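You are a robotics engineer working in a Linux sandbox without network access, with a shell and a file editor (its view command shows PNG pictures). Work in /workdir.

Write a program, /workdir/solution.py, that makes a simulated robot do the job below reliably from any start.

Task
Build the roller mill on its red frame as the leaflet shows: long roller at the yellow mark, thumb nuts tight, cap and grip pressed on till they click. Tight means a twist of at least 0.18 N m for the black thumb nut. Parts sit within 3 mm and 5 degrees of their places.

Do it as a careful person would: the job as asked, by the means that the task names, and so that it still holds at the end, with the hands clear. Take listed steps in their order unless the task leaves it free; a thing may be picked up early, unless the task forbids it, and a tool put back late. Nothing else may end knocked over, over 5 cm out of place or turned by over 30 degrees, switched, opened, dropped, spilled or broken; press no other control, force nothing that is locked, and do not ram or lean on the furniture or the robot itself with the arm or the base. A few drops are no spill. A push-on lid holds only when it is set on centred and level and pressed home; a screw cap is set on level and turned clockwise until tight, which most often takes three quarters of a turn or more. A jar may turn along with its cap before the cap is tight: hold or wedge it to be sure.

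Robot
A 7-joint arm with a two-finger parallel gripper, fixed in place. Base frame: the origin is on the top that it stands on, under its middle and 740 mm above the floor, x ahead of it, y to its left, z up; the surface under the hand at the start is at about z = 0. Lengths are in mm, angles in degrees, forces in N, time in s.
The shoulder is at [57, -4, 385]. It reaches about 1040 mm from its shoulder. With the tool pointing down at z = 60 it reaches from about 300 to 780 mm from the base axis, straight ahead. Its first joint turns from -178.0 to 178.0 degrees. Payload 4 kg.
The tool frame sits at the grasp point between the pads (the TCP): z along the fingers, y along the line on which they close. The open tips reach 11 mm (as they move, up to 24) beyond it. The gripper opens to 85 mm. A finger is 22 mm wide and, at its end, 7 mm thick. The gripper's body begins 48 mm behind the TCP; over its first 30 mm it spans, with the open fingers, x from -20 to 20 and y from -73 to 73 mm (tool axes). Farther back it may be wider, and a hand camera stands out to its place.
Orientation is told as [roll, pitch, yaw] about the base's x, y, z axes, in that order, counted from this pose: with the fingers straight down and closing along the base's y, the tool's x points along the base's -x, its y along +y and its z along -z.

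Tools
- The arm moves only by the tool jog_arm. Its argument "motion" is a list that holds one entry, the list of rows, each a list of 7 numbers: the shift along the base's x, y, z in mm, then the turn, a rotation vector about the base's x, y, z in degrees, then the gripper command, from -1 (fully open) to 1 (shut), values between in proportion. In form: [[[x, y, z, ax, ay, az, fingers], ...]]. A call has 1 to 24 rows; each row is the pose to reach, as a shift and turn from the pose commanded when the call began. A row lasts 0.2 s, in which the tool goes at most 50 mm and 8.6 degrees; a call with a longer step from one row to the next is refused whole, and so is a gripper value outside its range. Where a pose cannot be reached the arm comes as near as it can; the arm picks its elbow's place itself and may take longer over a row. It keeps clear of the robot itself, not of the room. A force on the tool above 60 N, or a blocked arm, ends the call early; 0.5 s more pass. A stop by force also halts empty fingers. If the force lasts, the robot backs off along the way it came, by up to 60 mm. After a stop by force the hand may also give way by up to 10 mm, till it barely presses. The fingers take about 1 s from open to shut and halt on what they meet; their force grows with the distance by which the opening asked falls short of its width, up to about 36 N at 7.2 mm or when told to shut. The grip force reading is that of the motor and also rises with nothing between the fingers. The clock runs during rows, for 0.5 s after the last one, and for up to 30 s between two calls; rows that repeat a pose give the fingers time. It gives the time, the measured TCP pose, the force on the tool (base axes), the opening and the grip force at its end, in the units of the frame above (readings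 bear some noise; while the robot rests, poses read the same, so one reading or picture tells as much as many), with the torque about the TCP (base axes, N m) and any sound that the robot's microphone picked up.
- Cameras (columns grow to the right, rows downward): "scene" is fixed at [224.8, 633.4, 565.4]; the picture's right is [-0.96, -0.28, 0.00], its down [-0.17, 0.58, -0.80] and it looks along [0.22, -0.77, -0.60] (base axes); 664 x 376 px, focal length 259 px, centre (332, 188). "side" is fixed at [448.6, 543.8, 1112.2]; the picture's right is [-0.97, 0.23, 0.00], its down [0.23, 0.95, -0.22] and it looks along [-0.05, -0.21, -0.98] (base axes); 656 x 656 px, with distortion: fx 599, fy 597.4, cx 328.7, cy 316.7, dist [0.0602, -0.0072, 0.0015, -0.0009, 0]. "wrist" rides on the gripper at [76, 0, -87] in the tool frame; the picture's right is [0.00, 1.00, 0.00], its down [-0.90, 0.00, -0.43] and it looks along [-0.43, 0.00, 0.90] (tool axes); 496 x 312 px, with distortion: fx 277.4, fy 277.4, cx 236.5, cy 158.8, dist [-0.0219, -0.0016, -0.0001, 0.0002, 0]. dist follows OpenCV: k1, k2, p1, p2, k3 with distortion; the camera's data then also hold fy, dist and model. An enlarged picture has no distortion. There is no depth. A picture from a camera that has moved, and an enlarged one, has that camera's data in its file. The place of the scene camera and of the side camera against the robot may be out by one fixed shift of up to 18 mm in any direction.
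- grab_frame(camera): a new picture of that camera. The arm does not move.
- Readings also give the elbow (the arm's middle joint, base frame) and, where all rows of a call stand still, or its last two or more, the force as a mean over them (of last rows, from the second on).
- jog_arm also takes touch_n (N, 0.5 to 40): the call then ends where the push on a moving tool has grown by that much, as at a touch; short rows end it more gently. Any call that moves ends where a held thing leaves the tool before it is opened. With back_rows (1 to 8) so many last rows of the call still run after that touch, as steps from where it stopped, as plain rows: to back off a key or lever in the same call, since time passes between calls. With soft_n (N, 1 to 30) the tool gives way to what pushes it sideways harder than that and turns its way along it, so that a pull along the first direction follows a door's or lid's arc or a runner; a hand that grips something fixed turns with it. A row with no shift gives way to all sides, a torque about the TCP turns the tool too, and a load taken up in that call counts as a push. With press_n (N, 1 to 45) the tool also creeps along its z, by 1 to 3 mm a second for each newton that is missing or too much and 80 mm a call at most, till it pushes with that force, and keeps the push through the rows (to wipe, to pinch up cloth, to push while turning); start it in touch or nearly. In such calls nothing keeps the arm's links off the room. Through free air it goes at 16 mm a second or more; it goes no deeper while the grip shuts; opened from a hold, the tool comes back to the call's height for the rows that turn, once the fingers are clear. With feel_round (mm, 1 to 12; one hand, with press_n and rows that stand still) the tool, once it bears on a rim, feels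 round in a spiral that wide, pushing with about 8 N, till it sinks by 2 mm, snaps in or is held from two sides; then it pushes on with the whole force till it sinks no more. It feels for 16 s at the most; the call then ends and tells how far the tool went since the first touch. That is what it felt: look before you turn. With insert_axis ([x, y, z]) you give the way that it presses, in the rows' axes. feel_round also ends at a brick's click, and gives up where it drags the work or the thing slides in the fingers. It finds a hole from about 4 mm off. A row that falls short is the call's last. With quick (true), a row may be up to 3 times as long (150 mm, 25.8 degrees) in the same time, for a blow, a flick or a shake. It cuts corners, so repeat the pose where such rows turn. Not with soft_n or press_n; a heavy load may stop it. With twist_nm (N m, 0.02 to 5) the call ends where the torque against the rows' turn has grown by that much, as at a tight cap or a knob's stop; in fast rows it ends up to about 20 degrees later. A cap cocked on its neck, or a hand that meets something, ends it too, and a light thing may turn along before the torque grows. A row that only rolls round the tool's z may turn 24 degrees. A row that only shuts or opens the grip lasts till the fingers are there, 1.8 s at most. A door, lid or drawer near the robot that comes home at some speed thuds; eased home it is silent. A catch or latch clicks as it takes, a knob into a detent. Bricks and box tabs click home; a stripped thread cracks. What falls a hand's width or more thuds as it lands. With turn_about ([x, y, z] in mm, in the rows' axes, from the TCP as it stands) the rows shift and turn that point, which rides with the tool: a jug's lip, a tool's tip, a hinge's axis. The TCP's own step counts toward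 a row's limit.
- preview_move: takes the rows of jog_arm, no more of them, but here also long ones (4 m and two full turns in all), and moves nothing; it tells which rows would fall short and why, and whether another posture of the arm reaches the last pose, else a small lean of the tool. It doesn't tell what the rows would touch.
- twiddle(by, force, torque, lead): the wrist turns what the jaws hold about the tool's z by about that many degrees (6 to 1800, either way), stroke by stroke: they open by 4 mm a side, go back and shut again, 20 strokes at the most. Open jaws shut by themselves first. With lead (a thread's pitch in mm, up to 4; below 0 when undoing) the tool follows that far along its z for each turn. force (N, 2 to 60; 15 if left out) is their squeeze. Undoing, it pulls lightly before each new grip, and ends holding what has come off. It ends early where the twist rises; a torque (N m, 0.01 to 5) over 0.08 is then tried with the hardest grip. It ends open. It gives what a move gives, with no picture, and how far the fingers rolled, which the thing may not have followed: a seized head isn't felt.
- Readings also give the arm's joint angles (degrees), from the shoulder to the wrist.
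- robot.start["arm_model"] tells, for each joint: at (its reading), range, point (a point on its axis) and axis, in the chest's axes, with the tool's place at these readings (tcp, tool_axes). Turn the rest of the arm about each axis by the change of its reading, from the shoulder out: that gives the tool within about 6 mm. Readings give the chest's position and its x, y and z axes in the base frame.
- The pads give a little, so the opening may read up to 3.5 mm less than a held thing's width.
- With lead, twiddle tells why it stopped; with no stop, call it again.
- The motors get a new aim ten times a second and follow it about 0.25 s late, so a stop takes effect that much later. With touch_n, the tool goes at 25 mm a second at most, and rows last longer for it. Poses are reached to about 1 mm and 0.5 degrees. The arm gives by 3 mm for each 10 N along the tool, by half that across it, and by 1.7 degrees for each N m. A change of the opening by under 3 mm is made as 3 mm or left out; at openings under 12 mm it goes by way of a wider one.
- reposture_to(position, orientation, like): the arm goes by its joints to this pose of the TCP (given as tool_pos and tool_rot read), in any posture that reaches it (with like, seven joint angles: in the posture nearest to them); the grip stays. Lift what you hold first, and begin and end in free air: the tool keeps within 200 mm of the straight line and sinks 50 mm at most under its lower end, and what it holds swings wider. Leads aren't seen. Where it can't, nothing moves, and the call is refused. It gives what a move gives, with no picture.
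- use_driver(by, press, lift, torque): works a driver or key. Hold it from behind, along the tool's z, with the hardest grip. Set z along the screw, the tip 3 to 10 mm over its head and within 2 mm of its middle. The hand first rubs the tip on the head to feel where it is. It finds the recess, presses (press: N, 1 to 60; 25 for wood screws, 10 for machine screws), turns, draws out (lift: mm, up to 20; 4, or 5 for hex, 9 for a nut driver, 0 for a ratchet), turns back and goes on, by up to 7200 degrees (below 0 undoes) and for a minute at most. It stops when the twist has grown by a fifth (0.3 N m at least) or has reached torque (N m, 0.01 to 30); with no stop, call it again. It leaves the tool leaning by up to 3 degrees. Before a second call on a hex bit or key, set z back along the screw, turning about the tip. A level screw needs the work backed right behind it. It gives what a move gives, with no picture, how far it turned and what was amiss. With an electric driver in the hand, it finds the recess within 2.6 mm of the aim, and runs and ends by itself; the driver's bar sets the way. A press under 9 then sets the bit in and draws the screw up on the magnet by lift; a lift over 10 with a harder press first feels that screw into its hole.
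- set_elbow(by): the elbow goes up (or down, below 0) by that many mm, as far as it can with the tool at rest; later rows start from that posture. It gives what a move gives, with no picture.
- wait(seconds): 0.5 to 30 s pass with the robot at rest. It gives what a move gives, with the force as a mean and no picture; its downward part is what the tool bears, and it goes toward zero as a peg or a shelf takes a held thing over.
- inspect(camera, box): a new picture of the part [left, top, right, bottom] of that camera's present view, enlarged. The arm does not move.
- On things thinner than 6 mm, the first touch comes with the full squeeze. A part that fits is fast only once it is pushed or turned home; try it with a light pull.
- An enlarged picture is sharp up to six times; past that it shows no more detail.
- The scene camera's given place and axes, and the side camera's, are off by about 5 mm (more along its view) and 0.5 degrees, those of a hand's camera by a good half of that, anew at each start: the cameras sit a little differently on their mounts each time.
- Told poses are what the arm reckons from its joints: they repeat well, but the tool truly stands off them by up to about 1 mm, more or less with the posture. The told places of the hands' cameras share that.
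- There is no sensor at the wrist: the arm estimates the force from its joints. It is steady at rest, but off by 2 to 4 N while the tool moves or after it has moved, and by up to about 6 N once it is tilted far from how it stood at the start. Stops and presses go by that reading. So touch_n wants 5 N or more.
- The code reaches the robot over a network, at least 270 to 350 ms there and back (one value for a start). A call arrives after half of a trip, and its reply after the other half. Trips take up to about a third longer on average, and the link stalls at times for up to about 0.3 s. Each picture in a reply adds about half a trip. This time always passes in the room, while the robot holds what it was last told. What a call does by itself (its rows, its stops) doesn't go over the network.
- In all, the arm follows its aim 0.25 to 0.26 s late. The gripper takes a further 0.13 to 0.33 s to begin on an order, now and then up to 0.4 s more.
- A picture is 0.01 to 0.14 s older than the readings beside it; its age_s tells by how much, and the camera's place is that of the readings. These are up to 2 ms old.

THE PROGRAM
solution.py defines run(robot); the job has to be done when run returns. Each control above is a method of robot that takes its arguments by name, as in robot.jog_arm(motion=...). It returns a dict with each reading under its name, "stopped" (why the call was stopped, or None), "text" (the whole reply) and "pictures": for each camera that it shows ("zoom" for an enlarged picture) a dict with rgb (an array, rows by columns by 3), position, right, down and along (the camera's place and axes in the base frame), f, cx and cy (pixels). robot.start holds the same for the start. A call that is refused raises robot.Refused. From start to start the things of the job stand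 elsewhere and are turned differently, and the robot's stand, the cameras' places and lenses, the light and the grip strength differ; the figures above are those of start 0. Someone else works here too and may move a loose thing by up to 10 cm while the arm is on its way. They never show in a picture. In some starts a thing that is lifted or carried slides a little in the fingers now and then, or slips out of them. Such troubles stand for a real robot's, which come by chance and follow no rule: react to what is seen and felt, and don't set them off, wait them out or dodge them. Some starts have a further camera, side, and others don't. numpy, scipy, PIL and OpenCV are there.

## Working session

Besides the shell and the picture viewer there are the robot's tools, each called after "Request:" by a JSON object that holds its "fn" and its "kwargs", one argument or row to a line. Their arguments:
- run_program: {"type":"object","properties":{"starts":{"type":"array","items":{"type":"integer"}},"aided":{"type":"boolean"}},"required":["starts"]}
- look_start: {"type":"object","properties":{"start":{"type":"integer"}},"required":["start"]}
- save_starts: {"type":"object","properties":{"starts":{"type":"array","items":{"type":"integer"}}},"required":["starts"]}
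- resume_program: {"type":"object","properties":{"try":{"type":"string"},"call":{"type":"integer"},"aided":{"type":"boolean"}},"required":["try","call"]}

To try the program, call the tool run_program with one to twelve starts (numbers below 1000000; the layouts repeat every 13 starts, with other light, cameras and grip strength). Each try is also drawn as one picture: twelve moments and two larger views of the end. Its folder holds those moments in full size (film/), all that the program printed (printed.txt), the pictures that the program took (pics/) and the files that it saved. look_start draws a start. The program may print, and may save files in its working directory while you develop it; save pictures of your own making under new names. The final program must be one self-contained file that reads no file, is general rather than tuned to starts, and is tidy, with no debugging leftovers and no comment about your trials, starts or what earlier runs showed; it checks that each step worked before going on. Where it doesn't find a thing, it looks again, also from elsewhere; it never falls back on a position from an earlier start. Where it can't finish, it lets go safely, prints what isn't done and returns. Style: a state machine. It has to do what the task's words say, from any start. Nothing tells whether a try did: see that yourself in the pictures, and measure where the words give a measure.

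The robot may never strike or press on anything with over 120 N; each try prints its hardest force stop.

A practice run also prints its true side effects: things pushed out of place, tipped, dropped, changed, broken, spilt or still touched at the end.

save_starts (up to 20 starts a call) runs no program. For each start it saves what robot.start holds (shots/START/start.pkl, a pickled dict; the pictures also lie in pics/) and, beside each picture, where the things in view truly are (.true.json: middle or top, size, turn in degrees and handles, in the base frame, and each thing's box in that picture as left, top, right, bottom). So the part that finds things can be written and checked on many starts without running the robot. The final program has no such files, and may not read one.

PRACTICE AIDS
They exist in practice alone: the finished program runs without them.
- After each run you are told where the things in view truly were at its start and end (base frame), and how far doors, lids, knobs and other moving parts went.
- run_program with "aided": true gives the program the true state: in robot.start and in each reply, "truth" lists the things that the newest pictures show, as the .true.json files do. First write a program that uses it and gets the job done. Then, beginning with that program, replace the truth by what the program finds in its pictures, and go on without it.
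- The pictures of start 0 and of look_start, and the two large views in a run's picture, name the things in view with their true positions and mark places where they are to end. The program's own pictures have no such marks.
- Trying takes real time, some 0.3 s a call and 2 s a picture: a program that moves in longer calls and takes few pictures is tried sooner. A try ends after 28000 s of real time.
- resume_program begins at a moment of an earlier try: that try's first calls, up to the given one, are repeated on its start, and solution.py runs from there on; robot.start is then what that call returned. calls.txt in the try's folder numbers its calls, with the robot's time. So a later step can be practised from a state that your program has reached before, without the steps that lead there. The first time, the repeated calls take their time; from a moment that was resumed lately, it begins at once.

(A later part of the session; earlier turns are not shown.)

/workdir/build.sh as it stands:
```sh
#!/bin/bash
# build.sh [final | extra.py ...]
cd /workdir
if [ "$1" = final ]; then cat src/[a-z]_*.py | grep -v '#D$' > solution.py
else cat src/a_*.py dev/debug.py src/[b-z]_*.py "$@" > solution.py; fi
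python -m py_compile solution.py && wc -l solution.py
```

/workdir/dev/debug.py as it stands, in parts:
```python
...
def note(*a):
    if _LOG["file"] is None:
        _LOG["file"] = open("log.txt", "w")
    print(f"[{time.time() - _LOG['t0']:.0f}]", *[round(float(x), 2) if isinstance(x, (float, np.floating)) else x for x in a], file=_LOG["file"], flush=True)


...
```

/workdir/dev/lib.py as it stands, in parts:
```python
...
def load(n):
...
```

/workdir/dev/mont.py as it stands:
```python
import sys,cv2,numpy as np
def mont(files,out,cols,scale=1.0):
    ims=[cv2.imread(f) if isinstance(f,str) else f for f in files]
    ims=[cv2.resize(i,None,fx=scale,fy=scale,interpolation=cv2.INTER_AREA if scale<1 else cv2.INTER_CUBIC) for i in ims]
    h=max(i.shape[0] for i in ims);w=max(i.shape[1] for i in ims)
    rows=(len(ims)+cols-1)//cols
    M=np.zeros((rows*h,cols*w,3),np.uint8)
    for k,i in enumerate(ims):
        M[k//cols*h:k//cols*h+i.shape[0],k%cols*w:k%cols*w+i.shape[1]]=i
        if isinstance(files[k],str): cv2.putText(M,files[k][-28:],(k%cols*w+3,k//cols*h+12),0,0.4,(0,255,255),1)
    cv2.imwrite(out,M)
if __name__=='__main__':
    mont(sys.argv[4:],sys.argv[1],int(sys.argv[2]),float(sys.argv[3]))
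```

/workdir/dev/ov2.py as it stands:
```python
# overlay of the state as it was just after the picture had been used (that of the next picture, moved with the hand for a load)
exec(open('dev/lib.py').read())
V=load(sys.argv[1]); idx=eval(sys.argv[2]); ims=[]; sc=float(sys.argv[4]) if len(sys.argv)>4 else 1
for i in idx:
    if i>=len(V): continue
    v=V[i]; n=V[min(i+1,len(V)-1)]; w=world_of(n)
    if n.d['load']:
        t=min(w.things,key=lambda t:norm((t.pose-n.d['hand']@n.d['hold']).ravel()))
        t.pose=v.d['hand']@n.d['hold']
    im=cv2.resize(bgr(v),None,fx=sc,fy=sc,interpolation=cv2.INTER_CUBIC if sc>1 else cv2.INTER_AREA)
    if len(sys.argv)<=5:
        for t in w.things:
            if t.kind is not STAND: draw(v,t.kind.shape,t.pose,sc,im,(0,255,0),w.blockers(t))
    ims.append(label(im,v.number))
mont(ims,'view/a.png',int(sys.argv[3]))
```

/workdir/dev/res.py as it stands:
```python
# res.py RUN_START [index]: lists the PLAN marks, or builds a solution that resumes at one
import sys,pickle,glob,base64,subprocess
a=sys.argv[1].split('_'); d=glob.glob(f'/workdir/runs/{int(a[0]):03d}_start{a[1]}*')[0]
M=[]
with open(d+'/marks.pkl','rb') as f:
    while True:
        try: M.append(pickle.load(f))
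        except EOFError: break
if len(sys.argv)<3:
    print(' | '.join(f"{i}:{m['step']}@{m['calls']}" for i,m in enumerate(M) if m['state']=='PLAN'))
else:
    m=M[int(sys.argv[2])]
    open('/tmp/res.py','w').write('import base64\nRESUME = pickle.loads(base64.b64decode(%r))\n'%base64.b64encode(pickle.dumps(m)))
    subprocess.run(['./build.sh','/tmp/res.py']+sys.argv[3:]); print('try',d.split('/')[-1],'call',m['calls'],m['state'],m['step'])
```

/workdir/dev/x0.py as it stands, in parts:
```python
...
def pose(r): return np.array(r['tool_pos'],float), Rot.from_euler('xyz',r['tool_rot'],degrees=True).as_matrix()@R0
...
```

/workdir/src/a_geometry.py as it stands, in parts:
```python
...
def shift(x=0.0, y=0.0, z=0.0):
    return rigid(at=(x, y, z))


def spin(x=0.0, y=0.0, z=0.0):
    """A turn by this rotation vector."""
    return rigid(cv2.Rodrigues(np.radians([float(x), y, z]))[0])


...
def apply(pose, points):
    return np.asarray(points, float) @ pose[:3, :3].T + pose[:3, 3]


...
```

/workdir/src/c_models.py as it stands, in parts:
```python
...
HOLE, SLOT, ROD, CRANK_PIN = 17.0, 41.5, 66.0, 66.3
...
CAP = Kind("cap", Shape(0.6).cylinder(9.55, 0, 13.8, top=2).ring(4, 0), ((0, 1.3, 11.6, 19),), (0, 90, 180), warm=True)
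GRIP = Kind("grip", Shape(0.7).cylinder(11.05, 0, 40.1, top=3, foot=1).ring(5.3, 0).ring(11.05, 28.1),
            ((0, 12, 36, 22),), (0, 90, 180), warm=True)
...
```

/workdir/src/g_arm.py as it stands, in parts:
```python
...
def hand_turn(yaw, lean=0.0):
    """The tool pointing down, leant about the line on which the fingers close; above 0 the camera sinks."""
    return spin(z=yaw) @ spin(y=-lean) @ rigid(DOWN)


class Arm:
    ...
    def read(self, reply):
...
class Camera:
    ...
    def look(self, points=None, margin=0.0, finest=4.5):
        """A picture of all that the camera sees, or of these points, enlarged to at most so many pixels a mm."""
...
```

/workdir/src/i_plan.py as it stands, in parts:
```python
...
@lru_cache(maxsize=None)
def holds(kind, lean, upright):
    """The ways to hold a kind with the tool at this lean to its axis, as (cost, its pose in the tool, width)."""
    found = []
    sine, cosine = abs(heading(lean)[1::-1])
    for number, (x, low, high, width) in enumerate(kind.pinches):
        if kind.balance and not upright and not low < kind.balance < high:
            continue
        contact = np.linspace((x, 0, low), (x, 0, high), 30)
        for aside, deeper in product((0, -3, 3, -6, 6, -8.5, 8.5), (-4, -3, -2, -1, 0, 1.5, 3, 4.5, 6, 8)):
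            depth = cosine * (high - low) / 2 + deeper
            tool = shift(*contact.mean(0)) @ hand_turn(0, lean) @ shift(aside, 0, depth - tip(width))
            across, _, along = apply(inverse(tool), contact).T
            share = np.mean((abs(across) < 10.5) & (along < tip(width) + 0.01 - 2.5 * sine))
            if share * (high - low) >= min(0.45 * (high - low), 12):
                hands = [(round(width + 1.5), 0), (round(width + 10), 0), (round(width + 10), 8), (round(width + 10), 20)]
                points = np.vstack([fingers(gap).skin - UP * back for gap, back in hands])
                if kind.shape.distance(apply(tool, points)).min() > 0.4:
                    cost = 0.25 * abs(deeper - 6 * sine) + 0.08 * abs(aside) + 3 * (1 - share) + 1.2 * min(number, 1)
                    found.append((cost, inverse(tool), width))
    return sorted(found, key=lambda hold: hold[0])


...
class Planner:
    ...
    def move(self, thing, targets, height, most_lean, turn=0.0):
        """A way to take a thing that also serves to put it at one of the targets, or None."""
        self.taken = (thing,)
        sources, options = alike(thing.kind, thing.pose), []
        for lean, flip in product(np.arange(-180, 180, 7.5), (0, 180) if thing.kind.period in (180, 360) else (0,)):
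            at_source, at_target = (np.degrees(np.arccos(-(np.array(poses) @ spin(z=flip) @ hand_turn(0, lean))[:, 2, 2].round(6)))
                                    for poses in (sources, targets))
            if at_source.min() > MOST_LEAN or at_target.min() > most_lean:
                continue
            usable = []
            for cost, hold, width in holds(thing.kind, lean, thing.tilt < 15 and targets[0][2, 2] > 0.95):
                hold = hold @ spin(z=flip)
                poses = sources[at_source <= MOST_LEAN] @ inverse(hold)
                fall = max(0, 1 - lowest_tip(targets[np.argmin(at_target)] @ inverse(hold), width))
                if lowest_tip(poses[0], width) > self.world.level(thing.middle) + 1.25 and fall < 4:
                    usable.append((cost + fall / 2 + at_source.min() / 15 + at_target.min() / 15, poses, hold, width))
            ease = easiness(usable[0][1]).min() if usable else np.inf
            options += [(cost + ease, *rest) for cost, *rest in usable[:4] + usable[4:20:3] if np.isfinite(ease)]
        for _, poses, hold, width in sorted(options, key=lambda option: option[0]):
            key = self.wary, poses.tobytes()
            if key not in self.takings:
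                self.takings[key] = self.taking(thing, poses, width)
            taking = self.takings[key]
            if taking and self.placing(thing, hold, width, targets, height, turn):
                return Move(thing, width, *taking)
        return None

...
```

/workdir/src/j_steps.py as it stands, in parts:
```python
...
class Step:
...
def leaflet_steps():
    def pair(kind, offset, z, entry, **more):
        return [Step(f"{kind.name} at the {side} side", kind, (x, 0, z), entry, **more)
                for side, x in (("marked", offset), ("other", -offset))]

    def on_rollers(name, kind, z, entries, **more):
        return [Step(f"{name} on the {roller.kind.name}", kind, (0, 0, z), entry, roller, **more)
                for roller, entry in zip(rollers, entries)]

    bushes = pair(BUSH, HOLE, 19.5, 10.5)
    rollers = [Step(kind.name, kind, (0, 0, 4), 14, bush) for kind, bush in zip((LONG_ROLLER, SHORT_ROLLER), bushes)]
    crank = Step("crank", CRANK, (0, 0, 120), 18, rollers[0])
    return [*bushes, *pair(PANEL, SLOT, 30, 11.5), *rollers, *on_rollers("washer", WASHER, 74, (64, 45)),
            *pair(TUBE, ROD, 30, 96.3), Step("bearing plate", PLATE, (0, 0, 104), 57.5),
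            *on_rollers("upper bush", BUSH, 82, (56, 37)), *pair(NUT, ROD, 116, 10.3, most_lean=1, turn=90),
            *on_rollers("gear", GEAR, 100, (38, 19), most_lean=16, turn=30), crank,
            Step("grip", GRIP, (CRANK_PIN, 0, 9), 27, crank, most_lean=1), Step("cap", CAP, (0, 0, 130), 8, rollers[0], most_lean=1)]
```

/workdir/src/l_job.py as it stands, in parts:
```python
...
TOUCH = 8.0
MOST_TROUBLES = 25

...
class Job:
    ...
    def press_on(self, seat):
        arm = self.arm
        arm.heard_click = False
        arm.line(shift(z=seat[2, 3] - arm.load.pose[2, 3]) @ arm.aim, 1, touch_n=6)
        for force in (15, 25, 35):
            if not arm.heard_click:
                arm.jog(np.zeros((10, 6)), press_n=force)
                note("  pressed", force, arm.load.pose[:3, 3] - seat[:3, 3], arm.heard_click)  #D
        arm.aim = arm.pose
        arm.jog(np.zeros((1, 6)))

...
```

```bash
cd /workdir && awk '/STATE TAKE crank/{f=1} f{print; n++} n>45{exit}' runs/021_start1/log.txt | cut -c1-230; python dev/ov2.py 21_1 "[207,208,209,206]" 2 1.2
```

```text
[787] STATE TAKE crank
[787]    read 1868.8 [371.3 220.4 212.7] F [ 1.  -1.3 -0.7] gap 26.4  
[787]   travel 2 legs to [144.78 307.3   74.55] [ 39.87  62.49 -60.   125.67  76.15  57.18 147.21] room 14.0
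[789]    read 1874.9 [239.8 228.3 151.2] F [ 0.9 -0.4  0.8] gap 26.4  
[791]    read 1881.0 [144.7 307.  129.9] F [ 0.6 -0.9  0.4] gap 26.4  
[791]    read 1882.8 [144.8 307.4  74.6] F [-0.1  0.9  1.7] gap 26.4  
[792]    read 1884.2 [144.8 307.2  74.6] F [-0.1  0.4  1.5] gap 26.4  
[792]   refit 207 crank match 0.82 by [-0.57 -1.    0.  ] [ 0.    0.   -0.13]
[792]    read 1885.9 [144.8 306.4  74.5] F [0.  1.1 1.2] gap 26.4  
[793]    read 1889.3 [147.3 301.2  26.5] F [ 1.1 -0.2  1.3] gap 26.4  
[794]    read 1891.7 [147.3 301.2  26.7] F [ 1.1 -0.2  1.4] gap 0.0  
[794] TROUBLE the fingers did not close on the part
[794] STATE RECOVER crank
[794]    read 1894.0 [147.4 301.2  26.7] F [ 1.3 -0.3  1.4] gap 26.0  
[795]    read 1895.7 [147.1 302.2  41.9] F [ 0.5 -0.3 -1.5] gap 26.0  
[795]    read 1897.4 [145.7 304.5  56.8] F [ 0.2 -1.4 -0.6] gap 26.0  
[795] STATE FIND_PARTS crank
[795] STATE PLAN crank
[795]   plan [174.71 251.54  18.02] tilt 0.0 lean 7.5 direct wary 6.0
[795] STATE TAKE crank
[796]    read 1899.3 [145.6 304.4  56.5] F [ 0.2 -1.3 -0.4] gap 26.0  
[796]   travel 1 legs to [144.33 306.37  74.55] [ 39.88  62.47 -60.   125.84  76.21  57.12 146.9 ] room 14.0
[796]    read 1900.7 [144.6 306.2  74.8] F [ 0.8  0.  -0.4] gap 26.0  
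[796]    read 1902.1 [144.4 306.   74.5] F [ 0.6  0.  -0.3] gap 26.0  
[797]   refit 208 crank match 0.81 by [ 0.18  0.05 -0.  ] [ 0.   -0.   -0.05]
[797]    read 1903.8 [144.5 306.1  74.6] F [ 0.7  0.  -0.2] gap 26.0  
[798]    read 1907.2 [147.7 300.8  26.7] F [1.1 0.5 0.4] gap 26.0  
[799]    read 1908.8 [147.7 300.7  26.8] F [1.2 0.3 0.3] gap 0.0 stopped in row 2: the held thing left the tool; the commanded pose is now the measured one stopped in row 2: the held thing left the tool; the commanded pose is now 
[799] TROUBLE the fingers did not close on the part
[799] STATE RECOVER crank
[799]    read 1911.2 [147.7 300.7  26.8] F [1.2 0.4 0.2] gap 26.0  
[800]    read 1912.8 [146.7 301.8  41.7] F [ 1.8  0.8 -1. ] gap 26.0  
[800]    read 1914.5 [146.4 304.2  57. ] F [ 0.   0.2 -1.2] gap 26.0  
[800] STATE FIND_PARTS crank
[800] STATE PLAN crank
[800]   plan [174.9  251.59  18.02] tilt 0.0 lean 7.5 direct wary 6.0
[800] STATE TAKE crank
[801]    read 1916.3 [146.3 304.   56.7] F [ 0.   0.2 -1.1] gap 26.0  
[801]   travel 1 legs to [144.57 306.46  74.55] [ 39.84  62.47 -60.   125.82  76.2   57.13 146.91] room 14.0
[801]    read 1917.6 [144.4 306.8  74.6] F [ 0.6  0.3 -1. ] gap 26.0  
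[802]    read 1919.1 [144.3 306.5  74.2] F [ 0.7  0.5 -1. ] gap 26.0  
[802]   refit 209 crank match 0.82 by [ 1.42 -1.32 -0.  ] [ 0.    0.   -2.82]
[803]    read 1920.8 [149.  306.8  74.2] F [-0.3  0.4 -0.1] gap 26.0  
[804]    read 1924.4 [151.3 300.9  26.6] F [0.1 1.3 0.9] gap 26.0  
[804]    read 1926.7 [151.3 300.8  26.8] F [0.2 1.4 0.9] gap 0.0  
[804] TROUBLE the fingers did not close on the part
```

View /workdir/view/a.png

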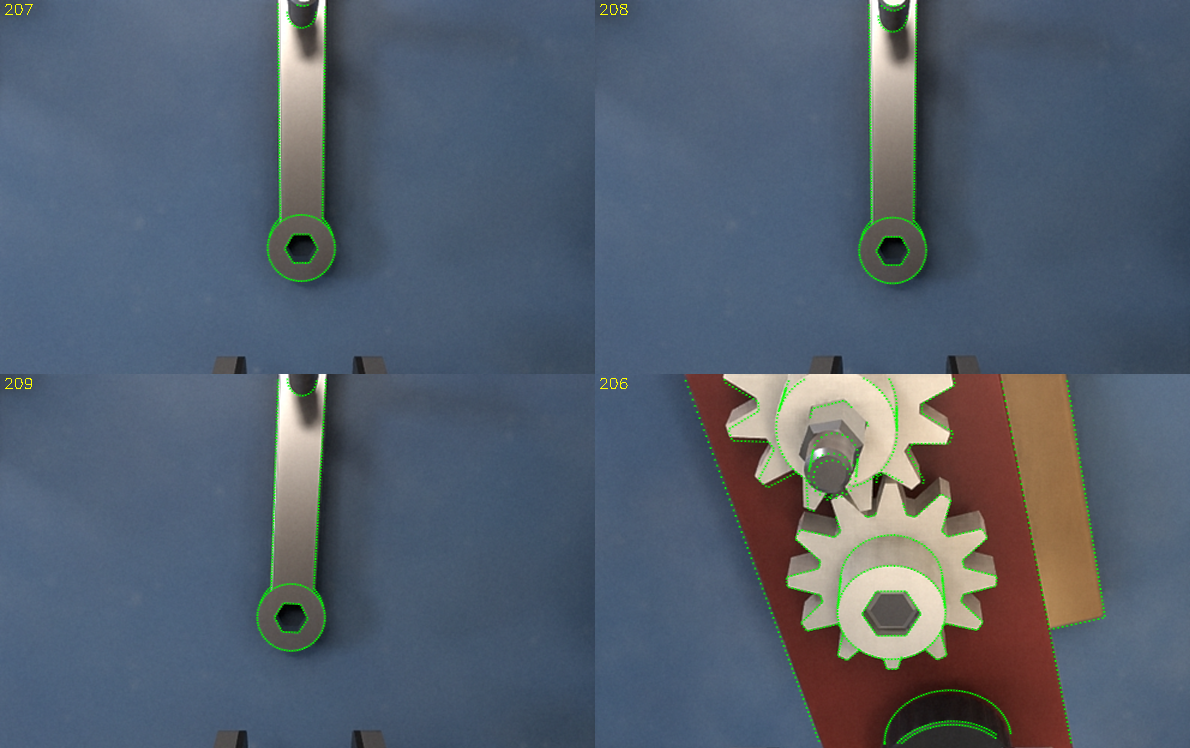

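```bash
cd /workdir && ls view | head -50; ls runs; ls runs/021_start1 runs/021_start1/film | head -40
```

```text
a.png
b.png
c.png
002_start1
003_start0
004_start8
005_start7
006_start8
007_start8
009_start8
010_start8
011_start8
012_start0
013_start1
013_start10
013_start11
013_start12
013_start2
013_start21
013_start3
013_start4
013_start5
013_start6
013_start7
013_start9
014_start0
014_start10
014_start3
014_start6
015_start8
016_start8
017_start8
018_start8
019_start8
020_start8
021_start1
021_start2
021_start4
021_start7
runs/021_start1:
calls.txt
film
film.png
log.txt
marks.pkl
pics
printed.txt
solution.py
views.pkl

runs/021_start1/film:
00_0s.png
01_66s.png
02_113s.png
03_190s.png
04_296s.png
05_456s.png
06_703s.png
07_865s.png
08_1082s.png
09_1340s.png
10_1808s.png
11_2197s.png
```

```bash
cd /workdir && for r in 002_start1 003_start0 004_start8 005_start7 006_start8; do echo $r $(ls runs/$r/pics | grep -c png) $(ls runs/$r | tr '\n' ' '); done; grep -n -i "leaf" dev/x0.py dev/x1.py | head; python - <<'E'
import glob,cv2,numpy as np,sys
sys.path.insert(0,'dev')
from mont import mont
fs=sorted(glob.glob('runs/002_start1/pics/*zoom*.png'))
print(len(fs))
ims=[]
for f in fs[:40]:
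    im=cv2.resize(cv2.imread(f),(186,117),interpolation=cv2.INTER_AREA); cv2.putText(im,f.split('/')[-1][:3],(3,12),0,0.45,(0,255,255),1); ims.append(im)
mont(ims,'view/a.png',6)
E
```

```text
002_start1 3 pics
003_start0 9 calls.txt film film.png pics printed.txt solution.py
004_start8 17 calls.txt film film.png pics printed.txt solution.py
005_start7 15 calls.txt film film.png pics printed.txt solution.py
006_start8 22 calls.txt film film.png log.pkl pics printed.txt solution.py
0Traceback (most recent call last):
  File "<stdin>", line 9, in <module>
  File "/workdir/dev/mont.py", line 5, in mont
    h=max(i.shape[0] for i in ims);w=max(i.shape[1] for i in ims)
ValueError: max() iterable argument is empty
```

View /workdir/view/a.png

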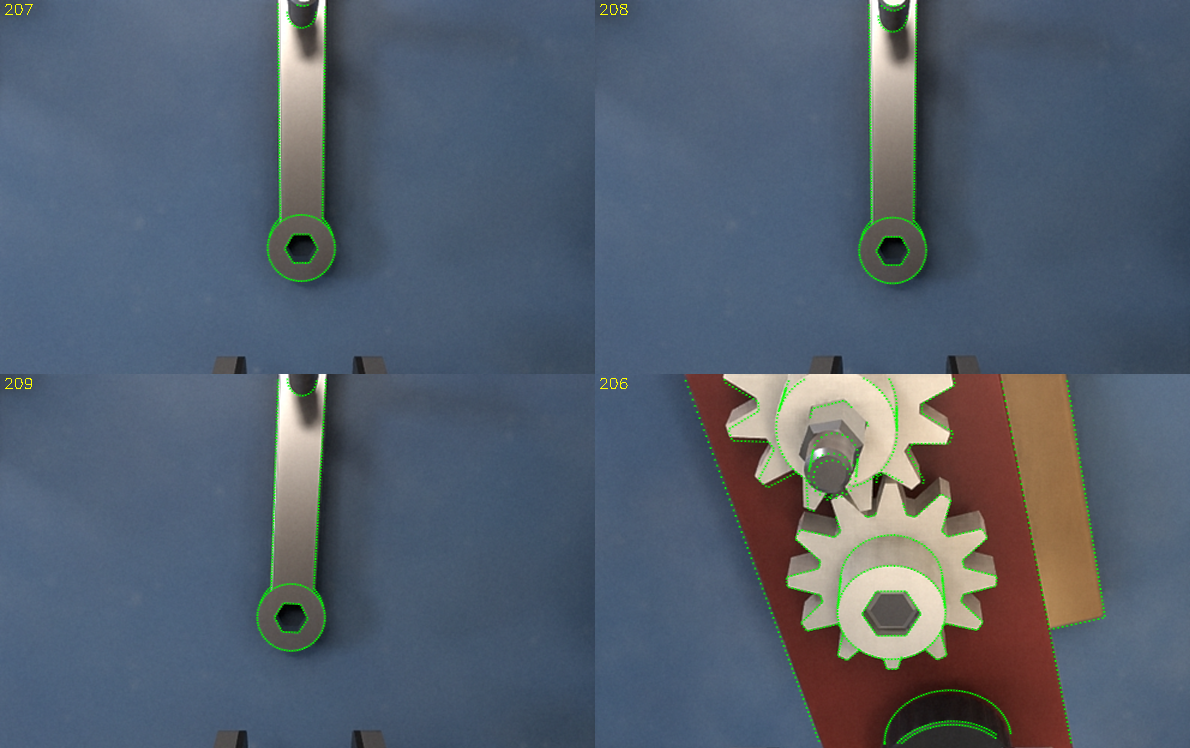

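```bash
cd /workdir && python - <<'E'
import glob,cv2,numpy as np,sys
sys.path.insert(0,'dev')
from mont import mont
fs=sorted(glob.glob('runs/00[345]*/pics/*.png'))
print(len(fs))
ims=[]
for k,f in enumerate(fs[:42]):
    im=cv2.resize(cv2.imread(f),(160,100),interpolation=cv2.INTER_AREA); cv2.putText(im,f.split('/')[1][:3]+'/'+f.split('/')[-1][:8],(3,12),0,0.4,(0,255,255),1); ims.append(im)
mont(ims,'view/a.png',7)
E
```

```text
41
```

View /workdir/view/a.png

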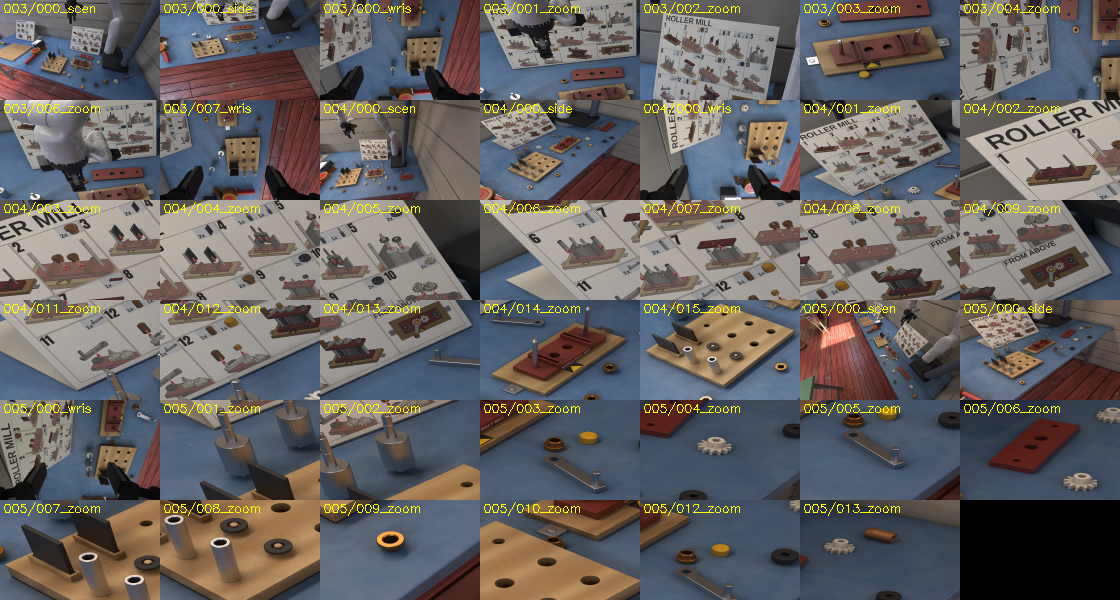

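```bash
cd /workdir && python - <<'E'
import glob,cv2,numpy as np,sys
sys.path.insert(0,'dev')
from mont import mont
ims=[cv2.resize(cv2.imread(glob.glob(f'runs/004*/pics/{k}*.png')[0]),(560,560*1//1),interpolation=cv2.INTER_AREA) for k in ('012','013')]
mont(ims,'view/a.png',2)
E
```

```text
(no output)
```

View /workdir/view/a.png

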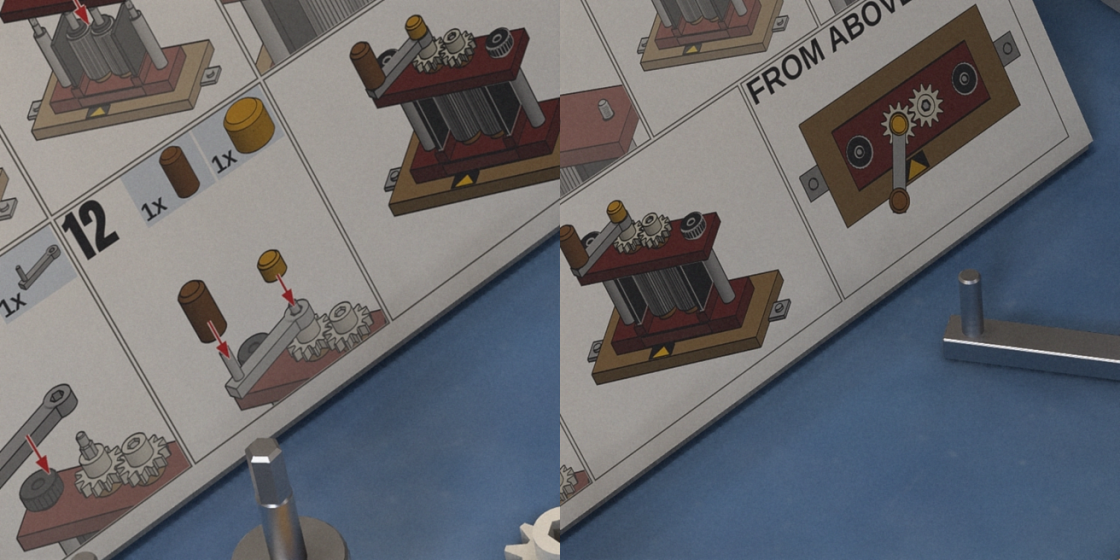

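```bash
cd /workdir && python - <<'E'
import re
p='src/i_plan.py'; s=open(p).read()
s=s.replace('''def holds(kind, lean, upright):
    """The ways to hold a kind with the tool at this lean to its axis, as (cost, its pose in the tool, width)."""''','''def holds(kind, flip, lean, upright):
    """The ways to hold a kind with the tool at this turn and lean to its axis, as (cost, its pose in the tool, width)."""''')
s=s.replace("tool = shift(*contact.mean(0)) @ hand_turn(0, lean) @","tool = shift(*contact.mean(0)) @ hand_turn(flip, lean) @")
s=s.replace("-(np.array(poses) @ spin(z=flip) @ hand_turn(0, lean))[:, 2, 2].round(6))","np.clip(-(np.array(poses) @ hand_turn(flip, lean))[:, 2, 2], -1, 1))")
s=s.replace("holds(thing.kind, lean, thing.tilt","holds(thing.kind, flip, lean, thing.tilt")
s=s.replace("                hold = hold @ spin(z=flip)\n","")
open(p,'w').write(s)
p='src/j_steps.py'; s=open(p).read()
s=s.replace('''Step("grip", GRIP, (CRANK_PIN, 0, 9), 27, crank, most_lean=1), Step("cap", CAP, (0, 0, 130), 8, rollers[0], most_lean=1)]''','''Step("cap", CAP, (0, 0, 130), 8, rollers[0], most_lean=1), Step("grip", GRIP, (CRANK_PIN, 0, 9), 27, crank, most_lean=1)]''')
open(p,'w').write(s)
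p='src/l_job.py'; s=open(p).read()
s=s.replace("MOST_TROUBLES = 25","MOST_TROUBLES = 3")
s=s.replace('''                note("  pressed", force, arm.load.pose[:3, 3] - seat[:3, 3], arm.heard_click)  #D
''','''                note("  pressed", force, arm.load.pose[:3, 3] - seat[:3, 3], arm.heard_click, arm.text[-300:].replace("\\n", "|"))  #D
                self.camera.look(apply(seat, self.step.kind.corners), 25)  #D
''')
open(p,'w').write(s)
E
python dev/res.py 21_1
```

```text
2:bush at the marked side@84 | 6:bush at the other side@109 | 15:bush at the other side@126 | 19:cheek panel at the marked side@151 | 23:cheek panel at the other side@184 | 27:long roller@213 | 31:short roller@246 | 35:washer on the long roller@277 | 41:washer on the long roller@308 | 47:washer on the long roller@337 | 53:washer on the long roller@367 | 57:washer on the short roller@393 | 61:spacer tube at the marked side@424 | 67:spacer tube at the marked side@455 | 71:spacer tube at the other side@488 | 75:bearing plate@516 | 79:upper bush on the long roller@545 | 83:upper bush on the short roller@571 | 87:thumb nut at the marked side@597 | 91:thumb nut at the other side@639 | 95:gear on the long roller@676 | 99:gear on the short roller@708 | 103:crank@736 | 107:crank@748 | 111:crank@758 | 115:crank@768 | 119:crank@778 | 123:crank@788 | 127:crank@798 | 131:crank@808 | 135:crank@818 | 139:crank@828 | 143:crank@838 | 147:crank@848 | 151:crank@858 | 155:crank@868 | 159:crank@878 | 163:crank@888 | 167:crank@898 | 171:crank@908
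```

```bash
cd /workdir && python dev/res.py 21_1 103
```

```text
1898 solution.py
try 021_start1 call 736 PLAN crank
```

Request:
{"fn": "resume_program", "kwargs": {
  "try": "021_start1",
  "call": 736
}}

```text
start 1: the program ran to its end; ended at 1964 s after 48 calls; force stops 0; side effects: mm crank is still touched; picture: runs/022_start1/film.png
truly, at the start (base frame, mm): bronze bush middle [644.0, 418.0, 9.0], turned -129.0 degrees; bronze bush middle [641.0, 83.0, 9.0], turned 56.0 degrees; long drive roller middle [735.0, 135.0, 69.0], turned 125.0 degrees; roller washer middle [683.0, 337.0, 39.0], turned 178.0 degrees; spacer tube middle [738.0, 335.0, 65.0], turned 178.0 degrees; cheek panel middle [733.0, 220.0, 65.0], turned 178.0 degrees; roller gear middle [415.0, 386.0, 10.0], turned 25.0 degrees; bronze bush middle [383.0, 103.0, 9.0], turned -61.0 degrees; bronze bush middle [483.0, 129.0, 9.0], turned -26.0 degrees; short idler roller middle [595.0, 133.0, 60.0], turned 35.0 degrees; roller washer middle [680.0, 282.0, 39.0], turned 178.0 degrees; spacer tube middle [735.0, 280.0, 65.0], turned 178.0 degrees; cheek panel middle [683.0, 222.0, 65.0], turned 178.0 degrees; roller gear middle [63.0, 306.0, 10.0], turned -3.0 degrees; bearing plate middle [249.0, 103.0, 6.0], turned 164.0 degrees; crank arm middle [175.0, 251.0, 18.0], turned -61.0 degrees
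truly, at the end (base frame, mm): bronze bush middle [372.0, 220.0, 115.0], turned 161.0 degrees; bronze bush middle [407.0, 221.0, 115.0], turned -28.0 degrees; long drive roller middle [407.0, 220.0, 93.0], turned 175.0 degrees; roller washer middle [373.0, 220.0, 101.0], turned -164.0 degrees; spacer tube middle [324.0, 220.0, 67.0], turned 119.0 degrees; cheek panel middle [348.0, 220.0, 67.0], turned 0.0 degrees; roller gear middle [407.0, 220.0, 134.0], turned -1.0 degrees; bronze bush middle [373.0, 220.0, 29.0], turned -69.0 degrees; bronze bush middle [407.0, 220.0, 29.0], turned -41.0 degrees; short idler roller middle [373.0, 220.0, 84.0], turned 45.0 degrees; roller washer middle [407.0, 220.0, 101.0], turned -169.0 degrees; spacer tube middle [456.0, 220.0, 67.0], turned 134.0 degrees; cheek panel middle [432.0, 220.0, 67.0], turned -180.0 degrees; roller gear middle [373.0, 220.0, 134.0], turned -131.0 degrees; bearing plate middle [390.0, 220.0, 110.0], turned 180.0 degrees; crank arm middle [427.0, 249.0, 159.0], turned 55.0 degrees
crank: the part does not sit in its place
crank: the fingers did not close on the part
crank: the fingers did not close on the part
Not done: crank, cap, grip
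```

```bash
cd /workdir; head -52 runs/022_start1/log.txt | cut -c1-200;  python dev/ov2.py 22_1 "[1,2,4,5,6,7]" 3 0.9
```

```text
[613]    read 1865.9 [371.3 220.5 212.8] F [ 1.1 -1.1 -0.7] gap 29.6  2.87 times; it has an f, cx and cy of its own
[613] STATE PLAN 
[616]   plan [175.28 252.54  18.02] tilt 0.0 lean 22.5 direct wary 0.0
[616] STATE TAKE crank
[617]    read 1870.5 [371.3 220.5 212.8] F [ 1.1 -1.1 -0.8] gap 26.4  
[617]   travel 2 legs to [161.91 276.53  72.94] [ 83.35  48.17   0.   119.15  23.86  33.57  13.41] room 14.0
[618]    read 1874.6 [162.1 276.5 130.2] F [ 0.4 -0.1  0.7] gap 26.4  
[618]    read 1876.3 [162.  276.4  72.2] F [ 1.  -0.1  1.5] gap 26.4  
[618]    read 1877.7 [162.2 276.7  72.7] F [ 1.  -0.2  1.4] gap 26.4  
[619]   refit 0 crank match 0.75 by [-1.    0.19 -0.02] [ 0.   -0.   -0.25]
[619]    read 1879.4 [161.1 277.1  72.7] F [ 1.6 -0.4  0.7] gap 26.4  
[620]    read 1882.9 [169.8 260.7  28.6] F [0.7 1.2 1.7] gap 26.4  
[620]    read 1885.2 [169.8 260.8  28.8] F [0.7 1.6 1.8] gap 14.0  
[622]    read 1889.3 [169.7 260.4  88.9] F [ 1.2  0.1 -1.8] gap 14.0  
[622]    read 1890.8 [169.7 260.4  88.7] F [ 1.2  0.1 -1.7] gap 14.0  
[622]   load 1 crank match 0.7 by [-0.22  0.03  0.28] [-0.19  0.06 -0.03] gap 14.0 F -1.7
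[622] STATE FIT crank
[622]   travel 2 legs to [418.86 239.89 227.24] [ 47.88  23.87  30.   124.72 -60.45  28.42 -88.72] room 14.0
[623]    read 1892.8 [169.6 260.1 130.1] F [-0.1 -0.4 -1.4] gap 14.0  
[624]    read 1896.8 [236.3 269.2 157.3] F [-1.  -1.1 -0.2] gap 14.0  
[626]    read 1900.6 [418.9 239.6 227.4] F [ 0.6 -0.3 -1.5] gap 14.0  
[626]    read 1902.1 [418.7 239.6 227.3] F [ 0.5 -0.3 -1.5] gap 14.0  
[627]   load 2 crank match 0.6 by [-0.02 -0.02  0.11] [-0.26 -0.03 -0.09] gap 14.0 F -1.5
[627]   frame 3 match 0.78 by [-0.74  0.16 -0.22] [ 0.    0.   -0.01] z -0.83
[628]   sight 4 long roller match 0.31 by [ 0.56 -0.45 -0.  ] [ 0.    0.   -5.09]
[629]    read 1906.7 [420.4 238.5 199. ] F [ 1.5 -0.2 -0.8] gap 14.0  
[629]    read 1908.1 [420.4 238.6 199.3] F [ 1.6 -0.2 -0.9] gap 14.0  
[629]     settle [ 0.1  -0.12 -0.4 ] [-0.1  -0.06 -0.01]
[630]    read 1909.5 [420.4 238.6 199. ] F [ 1.7 -0.2 -0.9] gap 14.0  
[630]    read 1910.8 [420.4 238.6 199. ] F [ 1.6 -0.1 -0.9] gap 14.0  
[630]     settle [ 0.1  -0.12 -0.1 ] [-0.1  -0.06 -0.01]
[632]    read 1915.5 [420.9 238.3 174.1] F [ 0.1 -0.1 -0.4] gap 14.0  
[632]   lowered to [ 0.5  -0.1  -1.13] above 0.0 F [ 0.1 -0.1 -0.4]
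[633]    read 1917.6 [420.9 238.4 174.3] F [ 0.2 -0.3  0.5] gap 23.2  
[634]    read 1921.4 [420.9 238.3 227.6] F [ 0.3 -1.  -1.5] gap 23.2  
[634] STATE CHECK crank
[635]    read 1922.9 [420.6 238.2 227.2] F [ 0.2 -1.  -1.4] gap 23.2  
[635]   check 6 crank match 0.48 by [ 0.75  0.95 -1.1 ] [-2.62  1.9   0.31]
[635] TROUBLE the part does not sit in its place
[635] STATE RECOVER crank
[635] STATE FIND_PARTS crank
[635] STATE PLAN crank
[635]   plan [426.9  247.27 163.47] tilt 3.01 lean 3.01 direct wary 6.0
[635] STATE TAKE crank
[636]    read 1925.5 [420.6 238.2 227.3] F [ 0.2 -1.  -1.6] gap 26.0  
[636]   travel 1 legs to [423.8  242.66 223.72] [34.4  29.56  0.   98.87  1.13 51.36 20.22] room 14.0
[637]    read 1929.7 [399.  272.1 229.3] F [0.9 0.  0.3] gap 26.0  
[637]    read 1933.6 [423.9 243.  223.5] F [-0.7  0.2 -0.2] gap 26.0  
[638]    read 1935.0 [423.9 242.9 223.5] F [-0.7  0.2 -0.2] gap 26.0  
[638]   refit 7 crank match 0.55 by [ 1.27  2.43 -0.02] [ 0.   -0.   -0.03]
[639]    read 1937.0 [425.8 245.2 236. ] F [ 0.2  0.7 -0.3] gap 26.0  
[639]    read 1940.9 [424.5 243.6 175.6] F [ 0.8 -0.1  3.1] gap 26.0  
```

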